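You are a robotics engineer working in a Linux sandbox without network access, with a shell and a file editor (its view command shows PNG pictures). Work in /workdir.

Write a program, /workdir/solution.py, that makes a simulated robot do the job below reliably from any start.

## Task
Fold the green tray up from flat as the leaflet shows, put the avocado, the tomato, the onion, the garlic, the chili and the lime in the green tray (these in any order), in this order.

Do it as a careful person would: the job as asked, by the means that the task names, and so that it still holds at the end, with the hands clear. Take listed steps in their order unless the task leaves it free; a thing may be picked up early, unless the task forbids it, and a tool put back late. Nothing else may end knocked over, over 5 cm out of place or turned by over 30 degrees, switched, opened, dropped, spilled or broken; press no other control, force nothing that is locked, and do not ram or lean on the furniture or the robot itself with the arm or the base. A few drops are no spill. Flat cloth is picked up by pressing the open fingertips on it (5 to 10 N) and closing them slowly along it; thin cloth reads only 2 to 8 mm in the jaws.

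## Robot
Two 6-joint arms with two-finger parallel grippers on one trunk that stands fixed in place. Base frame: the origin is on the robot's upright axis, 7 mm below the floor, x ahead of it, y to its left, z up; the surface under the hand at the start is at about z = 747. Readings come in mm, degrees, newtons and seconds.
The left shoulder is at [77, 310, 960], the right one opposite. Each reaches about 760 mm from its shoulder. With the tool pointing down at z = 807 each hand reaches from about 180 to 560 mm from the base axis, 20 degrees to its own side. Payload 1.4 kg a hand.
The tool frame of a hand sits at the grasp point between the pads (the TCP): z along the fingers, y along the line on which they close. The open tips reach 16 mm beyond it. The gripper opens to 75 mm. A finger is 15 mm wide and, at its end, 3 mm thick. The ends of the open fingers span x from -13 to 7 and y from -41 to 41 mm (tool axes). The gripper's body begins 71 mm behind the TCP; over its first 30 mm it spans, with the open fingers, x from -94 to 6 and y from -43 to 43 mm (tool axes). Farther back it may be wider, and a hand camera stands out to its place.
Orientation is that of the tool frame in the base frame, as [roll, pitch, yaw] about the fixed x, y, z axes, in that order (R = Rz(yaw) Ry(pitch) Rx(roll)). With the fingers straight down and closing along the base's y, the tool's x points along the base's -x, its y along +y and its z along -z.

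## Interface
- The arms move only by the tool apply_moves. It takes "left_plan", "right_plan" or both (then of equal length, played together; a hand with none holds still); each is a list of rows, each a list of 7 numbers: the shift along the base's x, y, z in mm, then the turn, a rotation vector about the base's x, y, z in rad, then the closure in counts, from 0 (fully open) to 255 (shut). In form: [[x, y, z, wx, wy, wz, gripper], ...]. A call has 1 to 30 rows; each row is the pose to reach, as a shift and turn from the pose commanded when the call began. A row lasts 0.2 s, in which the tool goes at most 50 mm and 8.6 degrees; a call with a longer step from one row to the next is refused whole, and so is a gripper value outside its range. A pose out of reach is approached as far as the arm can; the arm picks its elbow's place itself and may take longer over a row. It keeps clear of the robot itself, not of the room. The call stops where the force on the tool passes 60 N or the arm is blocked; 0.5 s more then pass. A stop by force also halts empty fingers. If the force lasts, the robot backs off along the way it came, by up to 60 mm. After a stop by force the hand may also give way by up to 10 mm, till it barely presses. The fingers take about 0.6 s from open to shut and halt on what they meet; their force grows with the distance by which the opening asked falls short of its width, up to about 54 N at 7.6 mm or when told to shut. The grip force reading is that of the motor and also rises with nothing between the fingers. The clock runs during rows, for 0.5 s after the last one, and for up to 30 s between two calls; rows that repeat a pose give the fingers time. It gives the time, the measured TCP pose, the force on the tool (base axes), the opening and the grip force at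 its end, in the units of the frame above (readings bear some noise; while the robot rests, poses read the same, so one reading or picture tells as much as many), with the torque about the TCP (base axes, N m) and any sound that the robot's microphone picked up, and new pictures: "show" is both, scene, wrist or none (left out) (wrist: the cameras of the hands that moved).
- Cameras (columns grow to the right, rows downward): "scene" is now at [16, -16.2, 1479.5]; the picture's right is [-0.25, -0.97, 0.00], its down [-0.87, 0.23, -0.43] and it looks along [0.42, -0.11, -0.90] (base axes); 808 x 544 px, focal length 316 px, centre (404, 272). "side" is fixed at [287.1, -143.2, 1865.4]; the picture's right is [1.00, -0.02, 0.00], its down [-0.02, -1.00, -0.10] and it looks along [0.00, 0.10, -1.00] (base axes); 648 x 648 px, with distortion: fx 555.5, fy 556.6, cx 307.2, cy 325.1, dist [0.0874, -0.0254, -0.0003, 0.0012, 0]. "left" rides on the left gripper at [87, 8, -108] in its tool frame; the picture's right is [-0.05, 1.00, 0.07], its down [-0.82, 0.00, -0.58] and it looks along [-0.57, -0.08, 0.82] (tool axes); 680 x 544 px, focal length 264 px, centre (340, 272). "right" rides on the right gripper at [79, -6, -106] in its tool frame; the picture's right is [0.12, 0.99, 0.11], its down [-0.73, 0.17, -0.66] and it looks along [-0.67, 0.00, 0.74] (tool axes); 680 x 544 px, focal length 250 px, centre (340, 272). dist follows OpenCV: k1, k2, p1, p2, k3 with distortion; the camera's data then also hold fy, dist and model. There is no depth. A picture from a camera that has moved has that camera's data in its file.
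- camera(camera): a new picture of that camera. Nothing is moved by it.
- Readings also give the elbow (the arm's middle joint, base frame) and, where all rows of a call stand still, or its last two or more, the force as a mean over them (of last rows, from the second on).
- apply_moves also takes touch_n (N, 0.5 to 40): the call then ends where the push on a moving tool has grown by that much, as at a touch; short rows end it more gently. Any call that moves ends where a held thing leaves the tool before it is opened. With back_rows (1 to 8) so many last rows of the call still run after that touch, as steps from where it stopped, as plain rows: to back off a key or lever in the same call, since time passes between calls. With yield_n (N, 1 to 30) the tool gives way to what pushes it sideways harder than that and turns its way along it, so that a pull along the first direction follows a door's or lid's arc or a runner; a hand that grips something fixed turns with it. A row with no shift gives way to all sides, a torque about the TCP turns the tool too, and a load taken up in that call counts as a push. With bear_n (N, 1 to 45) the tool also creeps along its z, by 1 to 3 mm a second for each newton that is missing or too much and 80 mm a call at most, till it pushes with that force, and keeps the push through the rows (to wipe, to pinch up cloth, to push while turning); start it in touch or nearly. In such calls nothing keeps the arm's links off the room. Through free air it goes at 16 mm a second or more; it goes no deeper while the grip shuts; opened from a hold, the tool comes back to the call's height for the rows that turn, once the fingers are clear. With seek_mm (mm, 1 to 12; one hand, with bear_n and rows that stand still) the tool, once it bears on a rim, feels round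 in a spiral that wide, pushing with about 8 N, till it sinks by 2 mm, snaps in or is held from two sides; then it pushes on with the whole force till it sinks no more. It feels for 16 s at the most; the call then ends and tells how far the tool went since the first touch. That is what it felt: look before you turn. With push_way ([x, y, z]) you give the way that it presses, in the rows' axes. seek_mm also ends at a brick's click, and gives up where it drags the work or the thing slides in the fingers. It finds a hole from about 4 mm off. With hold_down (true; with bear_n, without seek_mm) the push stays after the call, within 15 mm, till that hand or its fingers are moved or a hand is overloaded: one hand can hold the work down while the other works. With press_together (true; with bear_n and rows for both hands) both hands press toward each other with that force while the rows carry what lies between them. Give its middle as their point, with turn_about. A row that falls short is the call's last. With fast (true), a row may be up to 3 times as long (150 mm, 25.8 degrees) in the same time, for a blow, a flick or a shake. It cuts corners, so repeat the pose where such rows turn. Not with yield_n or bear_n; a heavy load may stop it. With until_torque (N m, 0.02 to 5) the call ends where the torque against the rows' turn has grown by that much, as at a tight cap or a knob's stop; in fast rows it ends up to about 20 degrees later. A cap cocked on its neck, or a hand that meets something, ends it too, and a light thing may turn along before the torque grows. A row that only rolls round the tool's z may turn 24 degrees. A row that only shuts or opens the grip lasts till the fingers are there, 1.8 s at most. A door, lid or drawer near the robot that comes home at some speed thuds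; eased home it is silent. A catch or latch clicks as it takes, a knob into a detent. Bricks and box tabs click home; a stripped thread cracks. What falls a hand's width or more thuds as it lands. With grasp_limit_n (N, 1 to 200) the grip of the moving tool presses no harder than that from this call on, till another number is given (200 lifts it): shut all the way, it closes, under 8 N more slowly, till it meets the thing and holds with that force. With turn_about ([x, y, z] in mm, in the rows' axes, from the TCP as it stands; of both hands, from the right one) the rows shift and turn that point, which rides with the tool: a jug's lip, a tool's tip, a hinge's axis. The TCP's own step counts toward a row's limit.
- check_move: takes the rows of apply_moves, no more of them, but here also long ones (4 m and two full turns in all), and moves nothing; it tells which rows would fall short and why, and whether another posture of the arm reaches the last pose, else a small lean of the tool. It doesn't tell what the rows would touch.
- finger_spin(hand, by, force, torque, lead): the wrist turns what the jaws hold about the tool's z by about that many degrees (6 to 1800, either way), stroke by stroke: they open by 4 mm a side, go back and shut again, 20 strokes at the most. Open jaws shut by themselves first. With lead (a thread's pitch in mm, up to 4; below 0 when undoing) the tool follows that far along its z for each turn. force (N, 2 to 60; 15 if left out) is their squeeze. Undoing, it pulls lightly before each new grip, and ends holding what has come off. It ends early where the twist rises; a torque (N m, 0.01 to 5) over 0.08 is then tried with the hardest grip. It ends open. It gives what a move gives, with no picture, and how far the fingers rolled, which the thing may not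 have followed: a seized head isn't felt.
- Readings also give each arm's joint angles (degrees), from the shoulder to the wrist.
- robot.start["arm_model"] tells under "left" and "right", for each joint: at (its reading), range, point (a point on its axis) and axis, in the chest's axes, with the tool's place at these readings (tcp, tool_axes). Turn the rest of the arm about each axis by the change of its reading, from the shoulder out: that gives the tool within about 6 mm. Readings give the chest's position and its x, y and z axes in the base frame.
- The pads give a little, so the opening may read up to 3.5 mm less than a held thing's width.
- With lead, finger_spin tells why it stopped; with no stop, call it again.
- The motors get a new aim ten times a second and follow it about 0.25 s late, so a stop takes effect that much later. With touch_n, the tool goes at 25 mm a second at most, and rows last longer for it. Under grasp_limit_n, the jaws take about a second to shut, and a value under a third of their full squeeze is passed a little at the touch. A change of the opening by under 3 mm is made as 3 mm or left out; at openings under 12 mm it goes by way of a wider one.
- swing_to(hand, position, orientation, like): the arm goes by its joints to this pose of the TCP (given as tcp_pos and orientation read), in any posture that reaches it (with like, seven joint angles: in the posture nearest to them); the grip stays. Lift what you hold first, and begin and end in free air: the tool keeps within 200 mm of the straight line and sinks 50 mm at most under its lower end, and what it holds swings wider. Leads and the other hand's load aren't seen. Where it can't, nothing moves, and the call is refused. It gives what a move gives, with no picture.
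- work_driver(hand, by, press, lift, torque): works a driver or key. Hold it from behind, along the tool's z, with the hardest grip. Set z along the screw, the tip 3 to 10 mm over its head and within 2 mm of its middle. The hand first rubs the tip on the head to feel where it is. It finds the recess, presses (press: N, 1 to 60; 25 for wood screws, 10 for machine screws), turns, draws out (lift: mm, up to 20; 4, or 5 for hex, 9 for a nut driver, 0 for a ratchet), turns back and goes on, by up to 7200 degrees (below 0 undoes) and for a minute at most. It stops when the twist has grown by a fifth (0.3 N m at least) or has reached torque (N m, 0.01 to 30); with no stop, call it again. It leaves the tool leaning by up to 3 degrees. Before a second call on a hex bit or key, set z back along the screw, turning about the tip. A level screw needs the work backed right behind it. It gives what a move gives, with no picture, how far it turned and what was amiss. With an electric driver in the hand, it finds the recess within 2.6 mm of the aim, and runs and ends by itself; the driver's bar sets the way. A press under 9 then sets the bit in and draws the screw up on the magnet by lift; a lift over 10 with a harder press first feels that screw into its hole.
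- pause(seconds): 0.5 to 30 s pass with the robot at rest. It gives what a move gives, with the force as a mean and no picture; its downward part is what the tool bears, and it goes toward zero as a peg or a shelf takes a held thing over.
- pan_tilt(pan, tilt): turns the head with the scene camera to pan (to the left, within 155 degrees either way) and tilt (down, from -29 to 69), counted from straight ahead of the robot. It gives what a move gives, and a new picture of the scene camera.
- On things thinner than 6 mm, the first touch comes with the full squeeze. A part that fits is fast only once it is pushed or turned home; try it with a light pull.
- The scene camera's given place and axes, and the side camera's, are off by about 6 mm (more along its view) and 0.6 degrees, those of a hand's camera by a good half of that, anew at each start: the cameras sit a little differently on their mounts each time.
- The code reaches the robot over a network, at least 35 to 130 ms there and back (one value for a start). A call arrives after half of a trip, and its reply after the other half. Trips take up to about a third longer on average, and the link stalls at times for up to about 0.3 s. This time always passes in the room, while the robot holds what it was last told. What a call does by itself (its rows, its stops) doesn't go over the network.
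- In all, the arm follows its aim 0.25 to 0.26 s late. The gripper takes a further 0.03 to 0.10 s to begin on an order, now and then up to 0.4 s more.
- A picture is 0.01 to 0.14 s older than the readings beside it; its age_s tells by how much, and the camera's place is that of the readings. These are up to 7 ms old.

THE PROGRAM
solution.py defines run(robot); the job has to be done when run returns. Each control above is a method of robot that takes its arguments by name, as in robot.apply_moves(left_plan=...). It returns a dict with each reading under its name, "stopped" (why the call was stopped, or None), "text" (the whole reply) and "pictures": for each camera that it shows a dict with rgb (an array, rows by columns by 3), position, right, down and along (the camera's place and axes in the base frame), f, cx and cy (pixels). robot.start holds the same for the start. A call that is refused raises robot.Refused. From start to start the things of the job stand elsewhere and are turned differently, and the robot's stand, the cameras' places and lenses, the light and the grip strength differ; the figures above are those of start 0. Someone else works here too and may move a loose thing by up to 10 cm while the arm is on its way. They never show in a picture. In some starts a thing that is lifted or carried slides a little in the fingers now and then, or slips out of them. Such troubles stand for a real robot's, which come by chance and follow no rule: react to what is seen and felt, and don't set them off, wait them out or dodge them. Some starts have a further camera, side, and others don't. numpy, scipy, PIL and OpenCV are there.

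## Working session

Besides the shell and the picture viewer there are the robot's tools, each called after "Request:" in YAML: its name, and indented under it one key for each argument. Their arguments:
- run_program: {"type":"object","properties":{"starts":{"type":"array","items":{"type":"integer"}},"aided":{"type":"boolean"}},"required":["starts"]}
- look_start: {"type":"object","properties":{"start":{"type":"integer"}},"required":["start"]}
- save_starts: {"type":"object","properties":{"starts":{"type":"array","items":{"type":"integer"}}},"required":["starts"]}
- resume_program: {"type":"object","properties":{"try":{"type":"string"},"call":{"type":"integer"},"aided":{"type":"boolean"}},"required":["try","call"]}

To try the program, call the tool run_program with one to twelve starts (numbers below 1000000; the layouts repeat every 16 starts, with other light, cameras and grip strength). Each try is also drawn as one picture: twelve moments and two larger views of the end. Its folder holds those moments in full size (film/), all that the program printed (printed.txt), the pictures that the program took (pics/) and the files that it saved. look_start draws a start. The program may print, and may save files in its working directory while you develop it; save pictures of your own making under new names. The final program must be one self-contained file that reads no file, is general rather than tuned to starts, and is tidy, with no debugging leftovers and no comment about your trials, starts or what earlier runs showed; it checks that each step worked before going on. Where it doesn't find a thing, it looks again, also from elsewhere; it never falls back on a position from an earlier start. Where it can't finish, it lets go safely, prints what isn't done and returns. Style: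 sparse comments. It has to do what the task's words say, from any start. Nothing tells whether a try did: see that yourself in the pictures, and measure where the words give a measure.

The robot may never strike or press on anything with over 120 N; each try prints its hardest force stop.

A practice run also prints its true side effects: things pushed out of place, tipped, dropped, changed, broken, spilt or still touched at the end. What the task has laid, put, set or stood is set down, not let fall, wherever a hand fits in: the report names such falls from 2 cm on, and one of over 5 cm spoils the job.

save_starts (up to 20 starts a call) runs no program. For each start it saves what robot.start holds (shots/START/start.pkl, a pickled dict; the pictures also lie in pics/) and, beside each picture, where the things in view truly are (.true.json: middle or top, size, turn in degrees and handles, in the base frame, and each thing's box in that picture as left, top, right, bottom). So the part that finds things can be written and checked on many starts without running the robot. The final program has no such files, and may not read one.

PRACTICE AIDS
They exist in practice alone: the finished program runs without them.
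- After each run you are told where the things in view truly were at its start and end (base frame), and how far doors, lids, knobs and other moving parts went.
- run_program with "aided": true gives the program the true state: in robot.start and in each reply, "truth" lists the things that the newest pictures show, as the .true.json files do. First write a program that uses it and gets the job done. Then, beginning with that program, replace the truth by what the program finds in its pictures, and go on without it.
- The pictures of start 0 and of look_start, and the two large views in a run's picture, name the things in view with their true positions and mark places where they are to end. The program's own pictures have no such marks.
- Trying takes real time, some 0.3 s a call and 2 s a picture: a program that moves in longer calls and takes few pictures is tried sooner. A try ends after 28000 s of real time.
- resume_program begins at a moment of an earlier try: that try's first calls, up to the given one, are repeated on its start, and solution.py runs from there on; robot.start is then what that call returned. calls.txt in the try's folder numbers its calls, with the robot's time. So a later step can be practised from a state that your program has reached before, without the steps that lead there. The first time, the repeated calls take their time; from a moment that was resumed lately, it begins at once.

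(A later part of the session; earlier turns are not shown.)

```bash
cd /workdir && ls && wc -l src/* dev/* && cat src/00_geom.py src/10_arm.py src/20_card.py
```

```text
dev
pics
runs
shots
solution.py
src
start0
view
    84 src/00_geom.py
    72 src/10_arm.py
    79 src/20_card.py
   314 src/30_est.py
   190 src/40_motion.py
   188 src/50_scene.py
   102 src/55_slide.py
   268 src/60_fold.py
    16 dev/base.py
    41 dev/calfit.py
    37 dev/calfit2.py
    11 dev/calv.py
     8 dev/cam.py
    11 dev/chain.py
    35 dev/dry.py
    18 dev/e1.py
    22 dev/e10.py
    19 dev/e11.py
    13 dev/e12.py
    18 dev/e13.py
    24 dev/e14.py
    17 dev/e15.py
    22 dev/e16.py
    27 dev/e17.py
     4 dev/e18.py
    28 dev/e19.py
    25 dev/e2.py
     4 dev/e20.py
     3 dev/e21.py
    14 dev/e22.py
    12 dev/e23.py
    15 dev/e24.py
    10 dev/e25.py
     8 dev/e26.py
    12 dev/e27.py
    19 dev/e28.py
    14 dev/e29.py
    12 dev/e3.py
    17 dev/e30.py
    23 dev/e31.py
     8 dev/e32.py
     8 dev/e33.py
    13 dev/e34.py
    22 dev/e35.py
    24 dev/e36.py
    24 dev/e37.py
    23 dev/e38.py
     6 dev/e39.py
    20 dev/e4.py
    21 dev/e5.py
    16 dev/e6.py
    15 dev/e7.py
    11 dev/e8.py
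    17 dev/e9.py
    97 dev/hook.py
     2 dev/last.sh
     2 dev/lg.sh
   160 dev/lib.py
     2 dev/mk.sh
     3 dev/mv.sh
    17 dev/off.py
     9 dev/ov.py
     8 dev/scan.py
     6 dev/servo.py
    15 dev/sheet.py
     7 dev/shots.py
    15 dev/stiff.py
     2 dev/sum.sh
    24 dev/tplan.py
    26 dev/tscene.py
   110 dev/vis.py
    53 dev/wall.py
  2642 total
"""Folds the green tray as the leaflet shows and packs the six vegetables into it. Units: mm, degrees, N."""
import itertools
import re
from collections import namedtuple

import cv2
import numpy as np
from scipy.ndimage import grey_erosion, uniform_filter1d
from scipy.optimize import least_squares
from scipy.spatial import ConvexHull
from scipy.spatial.transform import Rotation

HANDS = ('left', 'right')
SIDE = {'left': 1, 'right': -1}
HAND_ON = {1: 'left', -1: 'right'}
X, Y, Z = np.eye(3)
DOWN = np.diag([-1., 1., -1.])
RAD = np.pi / 180


class Failed(Exception):
    pass


# ---------------------------------------------------------------- geometry

def sin(a):
    return np.sin(np.radians(a))


def cos(a):
    return np.cos(np.radians(a))


def norm(v):
    return np.linalg.norm(v, axis=-1)


def unit(v):
    return np.asarray(v, float) / (norm(v)[..., None] + 1e-12)


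def dot(a, b):
    return np.sum(a * b, axis=-1)


def turn(rotvec):
    return cv2.Rodrigues(np.radians(np.asarray(rotvec, float)))[0]


def turn_of(R):
    return np.degrees(Rotation.from_matrix(R).as_rotvec())


def box(xs, ys, zs):
    return [(x, y, z) for x in xs for y in ys for z in zs]


class Solid:
    """A convex body."""

    def __init__(self, points, planes=None):
        self.points = np.array(points, float)
        self.planes = np.unique(ConvexHull(points).equations.round(5), axis=0) if planes is None else planes

    def placed(self, p, R):
        normals = self.planes[:, :3] @ R.T
        return Solid(self.points @ R.T + p, np.c_[normals, self.planes[:, 3] - normals @ p])

    def entry(self, origin, rays, grow=0.):
        """Where each ray enters the body, in ray lengths; inf for a miss."""
        slope = rays @ self.planes[:, :3].T + 1e-9
        t = (grow - self.planes[:, :3] @ origin - self.planes[:, 3]) / slope
        near = np.where(slope < 0, t, 0).max(-1)
        return np.where(np.maximum(near, 0) < np.where(slope > 0, t, np.inf).min(-1), near, np.inf)

    def gap(self, points):
        return (points @ self.planes[:, :3].T + self.planes[:, 3]).max(-1)


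def first_hit(solids, origin, rays, grow=0.):
    return np.min([s.entry(origin, rays, grow) for s in solids], axis=0)


# ---------------------------------------------------------------- arms

JOINT_RANGE = np.array([[-148, 173], [-88, 118], [14, 175], [-88, 88], [2, 178], [-118, 118]], float)
SERVO_GIVE = np.array([.16, .14, .17, 4., 4.1, 6.])  # degrees per N m
CHEST = np.array([0, 0, 960.])
UPPER_ARM, FOREARM, WRIST, ELBOW_BEND = 264., 252.3, 74., 13.76
TCP_FROM_WRIST = np.array([44.5, 0, 166.3])
FINGER = {s: Solid(box((-5, 6), (0, 3 * s), [16]) + box((-72, 6), (0, 25 * s), [-62])) for s in (1, -1)}
PALM = Solid(box((-94, 6), (-43, 43), (-62, -104)))
CUFF = Solid(box((-78, -10), (-34, 34), (-104, -235)))
CAMERA = Solid(box((55, 110), (-30, 30), (-95, -140)))


def forward(hand, q):
    """Tool place and axes, and a point and the axis of each joint."""
    s = SIDE[hand]
    out = np.array([cos(q[0]), -s * sin(q[0]), 0])
    across = np.array([-out[1], out[0], 0])
    pitch = q[1] + q[2] + q[3]
    upper, fore, wrist, pivot = (out * sin(a) + Z * cos(a) for a in (q[1], q[1] + q[2] - ELBOW_BEND, pitch, pitch - 90))
    points = np.cumsum([CHEST + [60, 300 * s, 0], 20 * out, UPPER_ARM * upper, FOREARM * fore, WRIST * wrist, 0 * Z], 0)
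    z = wrist * sin(q[4]) - s * across * cos(q[4])
    R = np.column_stack([-pivot, np.cross(pivot, z), z]) @ turn(-s * q[5] * Z)
    return points[5] + R @ TCP_FROM_WRIST, R, points, np.array([-s * Z, across, across, across, s * pivot, -s * z])


def inverse(hand, p, R):
    s = SIDE[hand]
    w = p - R @ TCP_FROM_WRIST - CHEST - [60, 300 * s, 0]
    out = unit([w[0], w[1], 0])
    z = R[:, 2]
    pitch = np.arctan2(z @ out, z[2]) % (2 * np.pi)
    r, h = w @ out - WRIST * np.sin(pitch) - 20, w[2] - WRIST * np.cos(pitch)
    c = (r * r + h * h - UPPER_ARM ** 2 - FOREARM ** 2) / (2 * UPPER_ARM * FOREARM)
    bend = np.arccos(np.clip(c, -1, 1))
    shoulder = np.arctan2(r, h) - np.arctan2(FOREARM * np.sin(bend), UPPER_ARM + FOREARM * np.cos(bend))
    elbow = bend + ELBOW_BEND * RAD
    pivot = np.sin(pitch) * Z - np.cos(pitch) * out
    return np.degrees([-s * np.arctan2(out[1], out[0]), shoulder, elbow, pitch - shoulder - elbow,
                       np.pi / 2 + s * np.arcsin(z[1] * out[0] - z[0] * out[1]),
                       s * np.arctan2(-R[:, 1] @ pivot, -R[:, 0] @ pivot)])


def slack(q):
    return np.minimum(q - JOINT_RANGE[:, 0], JOINT_RANGE[:, 1] - q).min()


def torques(hand, q, force, moment):
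    """Joint torques from the arm's own weight, and from a wrench at the tool."""
    p, R, points, axes = forward(hand, q)
    masses = ((1.3, points[1:3].mean(0), 2), (1., points[2:4].mean(0), 3), (.45, points[3], 3), (.4, points[4], 4),
              (.8, p - 106 * R[:, 2], 6))
    sink = np.cross(axes, Z)
    weight = sum(9.81 * m * dot(sink, c - points) * (np.arange(6) < n) for m, c, n in masses)
    return weight / 1000, dot(axes, np.cross(p - points, force)) / 1000 + axes @ moment


def hand_solids(p, R, width):
    return [FINGER[s].placed(p + s * width / 2 * R[:, 1], R) for s in (1, -1)] + [b.placed(p, R) for b in (PALM, CUFF, CAMERA)]


def link_solids(hand, q):
    points = forward(hand, q)[2]
    ball = 42 * unit(np.array(box((-1, 1), (-1, 1), (-1, 1)) + [X, Y, Z, -X, -Y, -Z]))
    return [Solid(np.vstack([a + ball, b + ball])) for a, b in zip(points[1:4], points[2:5])]


def read_pose(reading, hand):
    return (np.array(reading[hand + '_tcp_pos'], float),
            Rotation.from_euler('xyz', reading[hand + '_orientation'], degrees=True).as_matrix())


# ---------------------------------------------------------------- the card
# Tray frame: x towards the back wall, y along the tray to the left, z up from the table.

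CARD = 3.
HALF_WIDTH, HALF_LENGTH, EAR_ROOT, WALL, RIM, INNER = 86.5, 133.3, 130., 53.3, 6.8, 50.2
FLAP = WALL + RIM + INNER


class Panel:
    """A stiff part of the blank, given flat, with samples along its edges (which run anticlockwise)."""

    def __init__(self, parent, pivot, axis, corners, cuts, mirror):
        self.parent, self.pivot, self.axis = parent, np.array([*np.multiply(pivot, mirror), CARD / 2]), axis
        self.solid = Solid([(*np.multiply(c, mirror), z) for c in corners for z in (0, CARD)])
        rows = []
        for line, flips in cuts:
            for a, b in zip(np.array(line, float), line[1:]):
                d = unit(b - a)
                for t in np.linspace(0, 1, max(5, round(norm(b - a) / 3)) + 1)[1:-1]:
                    rows += [[*(a + t * (b - a)) * m, CARD / 2, d[1] * m[0], -d[0] * m[1], 0] for m in np.multiply(flips, mirror)]
        self.points, self.normals = np.hsplit(np.reshape(rows, (-1, 6)), 2)


def make_panels():
    once, both_x, both_y = [(1, 1)], [(1, 1), (-1, 1)], [(1, 1), (1, -1)]
    edge, top, rim, end = HALF_WIDTH + WALL, HALF_LENGTH + WALL, HALF_LENGTH + WALL + RIM, HALF_LENGTH + FLAP
    slot = [(28.2, 123.8), (28.2, 129.1), (64.3, 129.1), (64.3, 123.8), (28.2, 123.8)]
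    ear = [(138, EAR_ROOT), (133.7, 188), (122.2, 211.6), (94, 211.6), (90.7, 207), (90.7, EAR_ROOT)]

    def strip(x0, y0, x1, y1):
        return [(-x0, y0), (x0, y0), (x1, y1), (-x1, y1)]

    panels = {'floor': Panel(None, (0, 0), Z, strip(HALF_WIDTH, -HALF_LENGTH, HALF_WIDTH, HALF_LENGTH),
                             [(slot, both_x + [(1, -1), (-1, -1)])], (1, 1))}
    for s in (1, -1):
        wall = [(x, y) for x in (HALF_WIDTH, edge) for y in (-EAR_ROOT, EAR_ROOT)]
        panels['wall', s] = Panel('floor', (HALF_WIDTH, 0), -s * Y, wall,
                                  [([(edge, 0), (edge, EAR_ROOT)], both_y), ([(85, EAR_ROOT), (85, 0)], both_y)], (s, 1))
        for t in (1, -1):
            panels['ear', s, t] = Panel(('wall', s), (0, EAR_ROOT), t * X, ear, [(ear, once)], (s, t))
        panels['outer', s] = Panel('floor', (0, HALF_LENGTH), s * X, strip(88, HALF_LENGTH, 88, top),
                                   [([(88.3, HALF_LENGTH + 4), (88.3, top)], both_x), ([(0, 132), (80, 132)], both_x)], (1, s))
        panels['rim', s] = Panel(('outer', s), (0, top), s * X, strip(84.5, top, 84.5, rim),
                                 [([(0, top - 1.5), (80, top - 1.5)], both_x)], (1, s))
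        panels['inner', s] = Panel(('rim', s), (0, rim), s * X, strip(84.5, rim, 81.5, end),
                                   [([(84, rim), (81.1, end), (65, end)], both_x), ([(28, end), (0, end)], both_x)], (1, s))
    return panels


PANELS = make_panels()
HINGES = list(PANELS)[1:]


def ancestry(name):
    return [] if name == 'floor' else [name] + ancestry(PANELS[name].parent)


def pose_panels(origin, axes, angles):
    poses = {'floor': (origin, axes)}
    for name, angle in zip(HINGES, angles):
        panel = PANELS[name]
        p, R = poses[panel.parent]
        folded = R @ turn(angle * panel.axis)
        poses[name] = p + (R - folded) @ panel.pivot, folded
    return poses


def edge_samples(poses, names):
    """Points on the edges, their outward directions, their panels' normals and which hinges carry them."""
    parts = [(PANELS[n].points @ poses[n][1].T + poses[n][0], PANELS[n].normals @ poses[n][1].T,
              np.tile(poses[n][1][:, 2], (len(PANELS[n].points), 1)),
              np.tile([h in ancestry(n) for h in HINGES], (len(PANELS[n].points), 1))) for n in names]
    return [np.vstack(column) for column in zip(*parts)]


def panel_solids(poses, names=PANELS):
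    return [PANELS[n].solid.placed(*poses[n]) for n in names]
```

```bash
cd /workdir && cat src/30_est.py src/40_motion.py
```

```text
# ---------------------------------------------------------------- seeing the tray

def sample(image, uv):
    flat = np.asarray(uv, np.float32).reshape(len(uv), -1, 2)
    return cv2.remap(image, flat, None, cv2.INTER_LINEAR, borderMode=cv2.BORDER_REPLICATE).reshape(uv.shape[:-1] + image.shape[2:])


class View:
    """A picture, with the readings taken beside it and the best known place of its camera."""

    def __init__(self, name, reading):
        picture = reading['pictures'][name]
        self.name, self.reading = name, reading
        self.rgb = cv2.GaussianBlur(picture['rgb'].astype(np.float32), (0, 0), .7) + 3
        self.colour = np.log(self.rgb) @ np.float32([[1, 0, 0], [-1, -1, 1], [0, 1, 0]])  # redness, blueness, brightness
        self.size = np.array(self.rgb.shape[1::-1])
        self.f, self.centre = picture['f'], np.array([picture['cx'], picture['cy']]) - .5
        axes = np.column_stack([picture['right'], picture['down'], picture['along']])
        self.told = np.array(picture['position'], float), Rotation.from_matrix(axes).as_matrix()
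        self.eye, self.axes = self.told
        self.card, self.robot = np.array([-.4, -.3, 4.5]), []

    def project(self, points):
        d = (points - self.eye) @ self.axes
        return self.centre + self.f * d[..., :2] / np.maximum(d[..., 2:], 1e-3)

    def rays(self, uv):
        return (uv - self.centre) / self.f @ self.axes[:, :2].T + self.axes[:, 2]

    def on_level(self, uv, z):
        rays = self.rays(uv)
        return self.eye + rays * (z - self.eye[2]) / np.minimum(rays[..., 2:], -1e-3)

    def inside(self, uv, border=4):
        return ((uv > border) & (uv < self.size - 1 - border)).all(-1)

    def shows(self, points):
        return self.inside(self.project(points)) & (first_hit(self.robot, self.eye, points - self.eye, 3) > 1)

    def cover(self, solids, grow):
        """The pixels that show these bodies."""
        uv = np.stack(np.meshgrid(*(np.arange(.5, n, 2) for n in self.size)), -1)
        rays, covered = self.rays(uv), np.zeros(uv.shape[:2], bool)
        for solid in solids:
            corners, depth = self.project(solid.points), ((solid.points - self.eye) @ self.axes[:, 2]).min()
            margin = 3 * grow * self.f / depth if depth > 10 else np.inf
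            near = ((uv > corners.min(0) - margin) & (uv < corners.max(0) + margin)).all(-1)
            covered[near] |= np.isfinite(solid.entry(self.eye, rays[near], grow))
        return covered.repeat(2, 0).repeat(2, 1)[:self.size[1], :self.size[0]]

    def find_edges(self, points, outward, normals, slot, card, reach):
        """Looks across each edge sample, as far as reach (px), for where its green face ends."""
        facing = np.sign(dot(self.eye - points, normals))[:, None] * normals
        points = points + CARD / 2 * facing
        uv = self.project(points)
        across = unit(self.project(points + np.cross(normals, outward)) - uv)[:, ::-1] * [1, -1]
        spread = dot(self.project(points + outward) - uv, across)
        across *= np.sign(spread)[:, None]
        cut = dot(self.project(points - CARD * facing) - uv, across)
        depth = (points - self.eye) @ self.axes[:, 2]
        behind = first_hit(card, self.eye, self.rays(uv + (np.maximum(cut, 0) + 2.5)[:, None] * across)) - depth
        before = first_hit(card, self.eye, self.rays(uv)) - depth
        contrast = (cut > 1) | np.isinf(behind) | slot
        usable = self.shows(points) & (abs(spread) > np.where(slot, .3, .12)) & (before > -3) & (behind > np.where(slot, -12, 12))
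        reach = np.broadcast_to(reach, len(uv))
        steps = np.arange(-np.ceil(reach.max()) - 2, np.ceil(reach.max()) + 2.1, .5)
        shift, found = np.zeros(len(uv)), np.zeros(len(uv), bool)
        if usable.any():
            red, green, _ = np.moveaxis(sample(self.rgb, uv[usable, None] + steps[:, None] * across[usable, None]), 2, 0)
            excess = np.maximum(green - np.exp(-self.card[0] - .42) * red, -2)
            hue = np.log(green / red) + self.card[0]
            by_hue = contrast[usable, None]
            fade = np.minimum(hue[:, :-8] - hue[:, 8:], .45) / .45 * (excess[:, 8:] < .6 * excess[:, :-8])
            shade = np.minimum(abs(np.log(green[:, :-8] / green[:, 8:])) / .3, 1)
            score = np.where(by_hue, fade, shade) * (hue[:, :-8] > -.25)
            score = cv2.blur(score, (5, 1))
            away = abs(steps[4:-4]) / reach[usable, None]
            rows = np.arange(len(score))
            best = (score * (1 - .5 * away ** 2) * (away <= 1)).argmax(1)
            slope = np.where(by_hue, np.maximum(-np.diff(excess), 0), abs(np.diff(green)))
            weights = slope[rows[:, None], best[:, None] + np.arange(8)] ** 2 + 1e-9
            shift[usable] = steps[4 + best] + weights @ np.linspace(-1.75, 1.75, 8) / weights.sum(1)
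            found[usable] = score[rows, best] > .4
        return dict(points=points, across=across, hit=uv + shift[:, None] * across, shift=shift,
                    found=found & self.inside(uv + shift[:, None] * across), due=usable & contrast)


class Match:
    """How well a state accounts for the edges in a picture."""

    def __init__(self, x, info, edges):
        self.x, self.info, self.edges = x, info, edges
        self.hits, self.misses = edges['found'].sum(), (edges['due'] & ~edges['found']).sum()

    def __gt__(self, other):
        return self.hits - self.misses / 2 > other.hits - other.misses / 2


class Belief:
    """Kalman estimate of the tray's place and fold angles and of the errors in the arms' and cameras' readings."""
    TRAY, FOLD, TRUNK, HEAD, JITTER = (np.arange(a, b) for a, b in ((0, 4), (4, 16), (16, 22), (58, 64), (64, 70)))
    ARM = {'left': np.arange(22, 40), 'right': np.arange(40, 58)}  # joint offsets, joint flex, camera mount

    def __init__(self):
        self.x = np.zeros(70)
        self.x[:3] = 400, 0, 742
        for part in self.ARM.values():
            self.x[part[6:12]] = .08, .08, .08, .45, .45, .5
        arm = [1.5, 1.5, 1.5, 3, 3, 3, .03, .03, .03, .12, .12, .2, 2.5, 2.5, 2.5, .3, .3, .3]
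        self.cov = np.diag(np.square([50, 50, 15, 20] + [.05] * 12 + [3, 3, 3, .6, 1, 1.2] + arm * 2 + [6, 6, 9, .9, .6, .6] + [1] * 6))
        self.card = {}

    def forget(self, part, spread, value=None):
        self.cov[part, :] = self.cov[:, part] = 0
        self.cov[part, part] = np.square(spread)
        if value is not None:
            self.x[part] = value

    def blur(self, part, spread):
        self.cov[part, part] += np.square(spread)

    def tray(self, x=None):
        x = self.x if x is None else x
        return x[:3].copy(), turn(x[3] * Z)

    def angle(self, *name):
        return self.x[self.FOLD[HINGES.index(name)]]

    def panels(self, x=None):
        x = self.x if x is None else x
        return pose_panels(*self.tray(x), x[self.FOLD])

    def folded(self, name, point):
        """Where a point of the flat blank now is in the tray's frame."""
        p, R = pose_panels(0 * Z, np.eye(3), self.x[self.FOLD])[name]
        return p + R @ point

    def tool(self, hand, reading, x=None):
        """Where the tool truly is."""
        x = self.x if x is None else x
        offset, flex, _ = x[self.ARM[hand]].reshape(3, 6)
        q = inverse(hand, *read_pose(reading, hand))
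        force = np.array(reading[hand + '_wrist_force'])
        weight, load = torques(hand, q, force, reading[hand + '_moment'])
        p, R = forward(hand, q + offset + flex * (weight + load * np.clip(norm(force) / 6 - .5, 0, 1)))[:2]
        lean = turn(x[self.TRUNK[3:]])
        return CHEST + x[self.TRUNK[:3]] + lean @ (p - CHEST), lean @ R

    def joints_for(self, hand, p, R, push=0 * Z, point=0 * Z):
        """The joint command that brings the tool truly to a pose while a point of it pushes with a force."""
        offset, flex, _ = self.x[self.ARM[hand]].reshape(3, 6)
        lean = turn(self.x[self.TRUNK[3:]])
        q = inverse(hand, CHEST + lean.T @ (p - CHEST - self.x[self.TRUNK[:3]]), lean.T @ R)
        weight, load = torques(hand, q, -push, np.cross(R @ point, -push) / 1000)
        command = q - offset - flex * (weight + load) - SERVO_GIVE * load
        return command, min(slack(command), q[2] - JOINT_RANGE[2, 0])

    def camera(self, view, x):
        eye, axes = view.told
        if view.name in HANDS:
            (p0, R0), (p, R) = read_pose(view.reading, view.name), self.tool(view.name, view.reading, x)
            mount = x[self.ARM[view.name][12:]]
            eye, axes = p + R @ (R0.T @ (eye - p0) + mount[:3]), R @ turn(mount[3:]) @ R0.T @ axes
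        else:
            eye, axes = eye + axes @ x[self.HEAD[:3]], axes @ turn(x[self.HEAD[3:]])
        return eye + x[self.JITTER[:3]], turn(x[self.JITTER[3:]]) @ axes

    def place(self, view):
        """Gives a new picture its camera's place and the robot's parts that may hide things in it."""
        load = norm(view.reading[view.name + '_wrist_force']) if view.name in HANDS else 0
        self.forget(self.JITTER, np.repeat([.9, .22], 3) * max(1, load / 8), 0)
        view.eye, view.axes = self.camera(view, self.x)
        view.robot = []
        for hand in HANDS:
            view.robot += hand_solids(*self.tool(hand, view.reading), view.reading[hand + '_grip_width'])[:4 + (hand != view.name)]
            if hand != view.name:
                view.robot += link_solids(hand, inverse(hand, *read_pose(view.reading, hand)))
        view.card = self.card.get(view.name, view.card)
        return view

    def camera_slopes(self, view, x):
        parts = np.r_[self.TRUNK, self.ARM[view.name]] if view.name in HANDS else self.HEAD
        eye, axes = self.camera(view, x)
        slopes = np.zeros((6, len(x)))
        for i in np.r_[parts, self.JITTER]:
            moved, turned = self.camera(view, x + .01 * (np.arange(len(x)) == i))
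            spin = turned @ axes.T
            slopes[:, i] = np.r_[moved - eye, spin[2, 1], spin[0, 2], spin[1, 0]] / .01
        return slopes

    def fit(self, view, names, reaches, start):
        """Fits the named panels' edges to the picture, from coarse to fine."""
        x, prior = start.copy(), np.linalg.inv(self.cov)
        slopes = self.camera_slopes(view, x)
        for reach in reaches:
            view.eye, view.axes = self.camera(view, x)
            if reach == 4:
                slopes = self.camera_slopes(view, x)
            poses = self.panels(x)
            points, outward, normals, carried = edge_samples(poses, names)
            seen = view.find_edges(points, outward, normals, ~carried.any(1), panel_solids(poses), reach)
            ok = seen['found']
            points, across, miss = seen['points'][ok], seen['across'][ok], seen['shift'][ok]
            local = (points - view.eye) @ view.axes
            pull = np.c_[across, -dot(across, local[:, :2]) / local[:, 2]] * view.f / local[:, 2:] @ view.axes.T
            J = -np.c_[pull, np.cross(points - view.eye, pull)] @ slopes
            J[:, self.TRAY] = np.c_[pull, np.cross(points - x[:3], pull)[:, 2] * RAD]
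            for i, name in enumerate(HINGES):
                (p, R), panel = poses[name], PANELS[name]
                J[:, self.FOLD[i]] = np.cross(points - p - R @ panel.pivot, pull) @ R @ panel.axis * RAD * carried[ok, i]
            noise = np.hypot(1.2, 1.2 * view.f / local[:, 2])
            plausible = abs(miss + J @ (x - self.x)) < 4 * np.sqrt(dot(J @ self.cov, J)) + noise
            step = np.zeros(len(x))
            for share in (.5, .3, .2, .15):
                scale = np.maximum(share * reach, noise / 2.5)
                weights = plausible / (1 + ((miss - J @ step) / scale) ** 2) ** 2 / (2.5 * scale) ** 2
                info = prior + J.T @ (J * weights[:, None])
                step = np.linalg.solve(info, J.T @ (weights * miss) + prior @ (self.x - x))
            x += step
        seen['found'][np.flatnonzero(ok)] = abs(miss - J @ step) < noise
        return Match(x, info, seen)

    def sweep(self, view, name, angles, names):
        """How well the named panels' edges show in the picture at each angle of a hinge."""
        x, i = self.x.copy(), self.FOLD[HINGES.index(name)]
        poses = self.panels(x)
        fixed = panel_solids(poses, [n for n in PANELS if name not in ancestry(n)])
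        (p, R), panel = poses[name], PANELS[name]
        pivot = p + R @ panel.pivot
        turns = np.array([turn((a - x[i]) * R @ panel.axis) for a in angles])
        points, outward, normals, _ = edge_samples(poses, names)
        points, outward, normals = (np.einsum('aij,nj->ani', turns, v[::2]).reshape(-1, 3) for v in (points - pivot, outward, normals))
        seen = view.find_edges(points + pivot, outward, normals, False, fixed, 4)
        score = np.where(seen['found'], 1.4 * np.exp(-(seen['shift'] / 3) ** 2) - .4, -.4 * seen['due'])
        return score.reshape(len(angles), -1).sum(1)

    def guesses(self, view, ranges):
        """The likeliest sets of angles for the hinges that have been moved."""
        if not ranges:
            return [(0, self.x.copy())]
        name, *rest = sorted(ranges, key=HINGES.index)
        angles = np.arange(ranges[name][0], ranges[name][1] + 1, 1.)
        names = [n for n in HINGES if name in ancestry(n) and not set(ancestry(n)) & set(rest)]
        score = self.sweep(view, name, angles, names) - 2 * ((angles - angles.mean()) / len(angles)) ** 2
        i, found = self.FOLD[HINGES.index(name)], []
        for _ in range(2):
            best = score.argmax()
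            self.x[i] = angles[best]
            found += [(score[best] + s, x) for s, x in self.guesses(view, {n: ranges[n] for n in rest})]
            top, score[abs(angles - angles[best]) < 6] = score[best], -np.inf
            if score.max() < .6 * top:
                break
        return sorted(found, key=lambda f: -f[0])[:3]

    def observe(self, part, slopes, miss, noise):
        J = np.zeros((len(miss), len(self.x)))
        J[:, part] = slopes
        gain = self.cov @ J.T @ np.linalg.inv(J @ self.cov @ J.T + noise ** 2 * np.eye(len(miss)))
        self.x = self.x + gain @ miss
        self.cov = self.cov - gain @ J @ self.cov
        self.cov = (self.cov + self.cov.T) / 2

    def sight_fingertips(self, view):
        """The shut fingertips, seen against the card, tell how the camera sits on the hand."""
        self.place(view)
        p, R = self.tool(view.name, view.reading)
        tip = p + R @ [6, 0, 16]
        uv = view.project(tip)
        up = unit(uv - view.project(tip - R[:, 2]))
        side = np.array([-up[1], up[0]])
        steps = np.arange(-16, 16.1, .25)
        red, green, _ = np.moveaxis(sample(view.rgb, uv + steps[:, None, None] * up + steps[:, None] * side), 2, 0)
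        excess = green - np.exp(-view.card[0] - .42) * red
        finger = excess < .55 * np.median(excess[-12:])
        rows = np.flatnonzero(finger.sum(1) < 10)
        if len(rows) and 16 < rows[0] < len(steps) - 16 and finger[rows[0] + 6:].mean() < .01:
            end = np.flatnonzero(finger[rows[0] - 8])
            if 18 < len(end) < 48 and np.ptp(end) < 48:
                slopes = np.array([view.project(tip - axis) - uv for axis in R.T]).T
                self.observe(self.ARM[view.name][12:15], slopes, steps[rows[0]] * up + steps[end].mean() * side, .8)
                return True
        return False

    def update(self, view, shift=.5, ranges=None):
        """Takes in a picture. shift: how far the tray may have slid; ranges: the spans that moved hinges may lie in."""
        ranges = ranges or {}
        self.blur(self.TRAY, [shift, shift, .02, shift / 3])
        self.blur(self.FOLD, np.where(abs(self.x[self.FOLD]) > 3, 1.5, .1))
        for name, (low, high) in ranges.items():
            self.forget(self.FOLD[HINGES.index(name)], high - low, (low + high) / 2)
        self.place(view)
        origin, axes = self.tray()
        floor = origin + np.array(box(range(-70, 71, 10), range(-110, 111, 10), [CARD])) @ axes.T
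        colours = sample(view.colour, view.project(floor))[view.shows(floor)]
        if len(colours) > 30 and np.percentile(colours[:, 0], 40) < -.2:
            view.card = self.card[view.name] = np.percentile(colours, 40, axis=0)
        reaches, still = (40, 25, 14, 8, 4, 3), [n for n in PANELS if not set(ancestry(n)) & set(ranges)]
        fits = []
        for offset in itertools.product((0, 22, -22), repeat=2):
            fits.append(self.fit(view, still, reaches, self.x + np.pad(offset, (0, len(self.x) - 2))))
            if fits[-1].hits > max(60, 4 * fits[-1].misses):
                break
        best = max(fits)
        if ranges:
            before, self.x = self.x, best.x
            starts = self.guesses(view, {name: span for name, span in ranges.items() if np.ptp(span) > 30})
            self.x = before
            best = max(self.fit(view, PANELS, reaches[2:], start) for _, start in starts)
        view.match, view.fits = best, best.hits > max(60, 1.5 * best.misses)
        if view.fits:
            self.x, self.cov = best.x, np.linalg.inv(best.info)
        view.eye, view.axes = self.camera(view, self.x)
        return view.fits

# ---------------------------------------------------------------- moving

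OPEN = 75.
TIP, CORNER = np.array([.5, 0, 16.]), np.array([5, 0, 16.])
WORLD = 0 * Z, np.eye(3)
Row = namedtuple('Row', 'p R width push step')


class Arm:
    """Moves a point of the tool through waypoints, which are given in a frame and inherit what they leave out."""

    def __init__(self, body, hand):
        self.body, self.hand, self.side = body, hand, SIDE[hand]
        self.command, self.width, self.adrift = Row(*read_pose(body.reading, hand), OPEN, 0 * Z, 40.), OPEN, False
        self.frame, self.point, self.R, self.queue, self.stance = WORLD, TIP, DOWN, [], None
        self.shoulder, self.sideways = CHEST + [60, 300 * self.side, 0], turn(-90 * self.side * Z) @ DOWN

    @property
    def other(self):
        return self.body.arms[-self.side]

    def opening(self):
        return self.body.reading[self.hand + '_grip_width']

    def force(self):
        return self.body.reading[self.hand + '_wrist_force'] @ self.frame[1]

    def tool(self):
        return self.body.belief.tool(self.hand, self.body.reading)

    def where(self):
        (p, R), (origin, axes) = self.tool(), self.frame
        return (p + R @ self.point - origin) @ axes

    def use(self, frame=None):
        """Takes waypoints in this frame from now on; by default that of the tray as it now stands."""
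        frame = frame or self.body.belief.tray()
        self.frame, self.R, self.point = frame, frame[1].T @ self.frame[1] @ self.R, TIP
        return self

    def joints(self, at, R, point=TIP, push=0 * Z):
        origin, axes = self.frame
        return self.body.belief.joints_for(self.hand, origin + axes @ (at - R @ point), axes @ R, axes @ push, point)

    def row(self, at, R, push, step=40.):
        """The command for a waypoint. Where the arm is too short, the hand leans away from the shoulder."""
        origin, axes = self.frame
        pivot = unit(np.cross(origin + axes @ at - self.shoulder, Z)) @ axes
        for lean in range(40):
            q, room = self.joints(at, turn(lean * pivot) @ R, self.point, push)
            if room > 3:
                return Row(*forward(self.hand, q)[:2], self.width, axes @ push, step)
        raise Failed('a place is out of reach for the %s arm' % self.hand)

    def reaching(self, at, R=DOWN):
        """The orientation R, leant away from the shoulder as far as it takes to reach a point in the room."""
        away = (at - self.shoulder) * [1, 1, 0]
        return turn(np.clip((norm(away) - 435) / 4, 0, 55) * np.cross(unit(away), Z)) @ R

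    def add(self, at, R=None, point=None, push=0 * Z, width=None, step=40.):
        self.R = self.R if R is None else R
        self.point = self.point if point is None else point
        self.width = self.width if width is None else width
        self.stance = None
        self.queue.append(self.row(at, self.R, push, step))

    def to(self, at, R=None, point=None, push=0 * Z, width=None, step=40., **options):
        self.add(at, R, point, push, width, step)
        return self.run(**options)

    def brace(self, at, press):
        """Presses on a spot, and from now on answers every sideways push of the other hand with an equal one."""
        self.to(at, push=-press * Z, step=8)
        self.stance = at, press

    def answer(self, push):
        (at, press), push = self.stance, push * [1, 1, 0] @ self.frame[1]
        return self.row(at, self.R, -max(norm(push) - 2, 0) * unit(push) - press * Z)

    def steady(self):
        """Draws what it presses on back to where that lay."""
        for force in (2, 3, 4.5, 6, 8) if self.stance else ():
            astray = self.frame[1] @ (self.where() - self.stance[0]) * [1, 1, 0]
            if norm(astray) < 9:
                break
            self.body.play({self: [self.answer((2 + force * share) * unit(astray)) for share in (.5, 1, 1, 1, 1, .5, 0)]})

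    def grip(self, width, force):
        self.width = width
        self.queue.append(self.command._replace(width=width))
        self.run(grasp_limit_n=force)
        return self.opening()

    def rows(self):
        rows = [self.command]
        for end in self.queue:
            start = rows[-1]
            spin = turn_of(end.R @ start.R.T)
            need = norm(end.p - start.p) / end.step, norm(spin) / np.clip(end.step / 2.5, 2, 8), norm((end.push - start.push)[:2]) / 3
            for t in np.linspace(0, 1, 2 + int(max(need) - 1e-6))[1:]:
                rows.append(end._replace(p=start.p + t * (end.p - start.p), R=turn(t * spin) @ start.R,
                                         push=start.push + t * (end.push - start.push)))
        return rows[1:]

    def run(self, **options):
        """Plays the waypoints. Returns whether a touch that was asked for ended them."""
        while self.queue:
            rows = self.rows()
            plans, self.queue = {self: rows[:30]}, rows[30:]
            if self.other.stance and any(row.push[:2].any() for row in [self.command] + rows[:30]):
                plans[self.other] = [self.other.answer(row.push) for row in rows[:30]]
            reply = self.body.play(plans, **options)
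            if 'held thing left' in reply['text']:
                row = re.search(r'stopped in row (\d+)', reply['text'])
                self.queue = rows[min(int(row[1]) if row else 30, len(rows)) - 1:]
                if self.other.stance:
                    self.other.brace(*self.other.stance)
            elif reply['stopped']:
                self.queue = []
                if 'touch_n' not in options:
                    raise Failed('the %s arm was stopped: %s' % (self.hand, reply['stopped']))
                return True
        return False

    def rise(self, height):
        """Goes straight up till the fingertips are at least that high over the table."""
        if self.stance:
            self.to(self.stance[0] + 4 * Z, step=3)
        self.use(WORLD)
        at, level = self.where(), self.body.belief.tray()[0][2] + height
        if at[2] < level - 5:
            self.to([at[0], at[1], level])

    def park(self):
        self.rise(130)
        rest = np.array([300, 470 * self.side, self.body.belief.tray()[0][2] + 210])
        if norm(self.where() - rest) > 15:
            self.to(rest, DOWN)


class Body:
    def __init__(self, robot):
        self.robot, self.reading, self.belief = robot, robot.start, Belief()
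        self.arms = {SIDE[hand]: Arm(self, hand) for hand in HANDS}
        self.clicks, self.things = 0, {}
        self.leaflet = self.table_edge = self.workplace = None

    def call(self, control, **arguments):
        reply = getattr(self.robot, control)(**arguments)
        if 'time_s' in reply:
            self.reading = reply
        self.clicks += sum(line.count('click') for line in reply['text'].splitlines() if line.startswith('heard'))
        return reply

    def play(self, plans, **options):
        for arm, rows in plans.items():
            options[arm.hand + '_plan'] = [[*(row.p - arm.command.p), *(turn_of(row.R @ arm.command.R.T) * RAD),
                                            255 * (1 - row.width / OPEN)] for row in rows]
        before, reply = self.reading, self.call('apply_moves', **options)
        for arm, rows in plans.items():
            arm.command = rows[-1]
        for arm in self.arms.values():
            arm.adrift |= bool(reply['stopped']) or arm.hand + ' hand out of reach' in reply['text']
            if reply['stopped'] or arm.adrift and norm(arm.force()) < 4:
                arm.command = Row(*read_pose(before if arm.stance else reply, arm.hand), arm.command.width, 0 * Z, 40.)
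                arm.adrift = arm.tool()[0][2] < self.belief.x[2] + 85
        return reply

    def run_both(self):
        """Plays both arms' waypoints together, one to a row."""
        plans = {arm: arm.queue for arm in self.arms.values()}
        for arm in plans:
            arm.queue = []
        for i in range(0, max(map(len, plans.values())), 30):
            if stop := self.play({arm: rows[i:i + 30] for arm, rows in plans.items()})['stopped']:
                raise Failed('the arms were stopped: %s' % stop)

    def park(self):
        for arm in sorted(self.arms.values(), key=lambda a: -a.tool()[0][2]):
            arm.park()

    def view(self, camera):
        return self.belief.place(View(camera, {**self.reading, **self.call('camera', camera=camera)}))

    def look(self, camera, shift=.5, ranges=None):
        view = self.view(camera)
        self.belief.update(view, shift, ranges)
        return view
```

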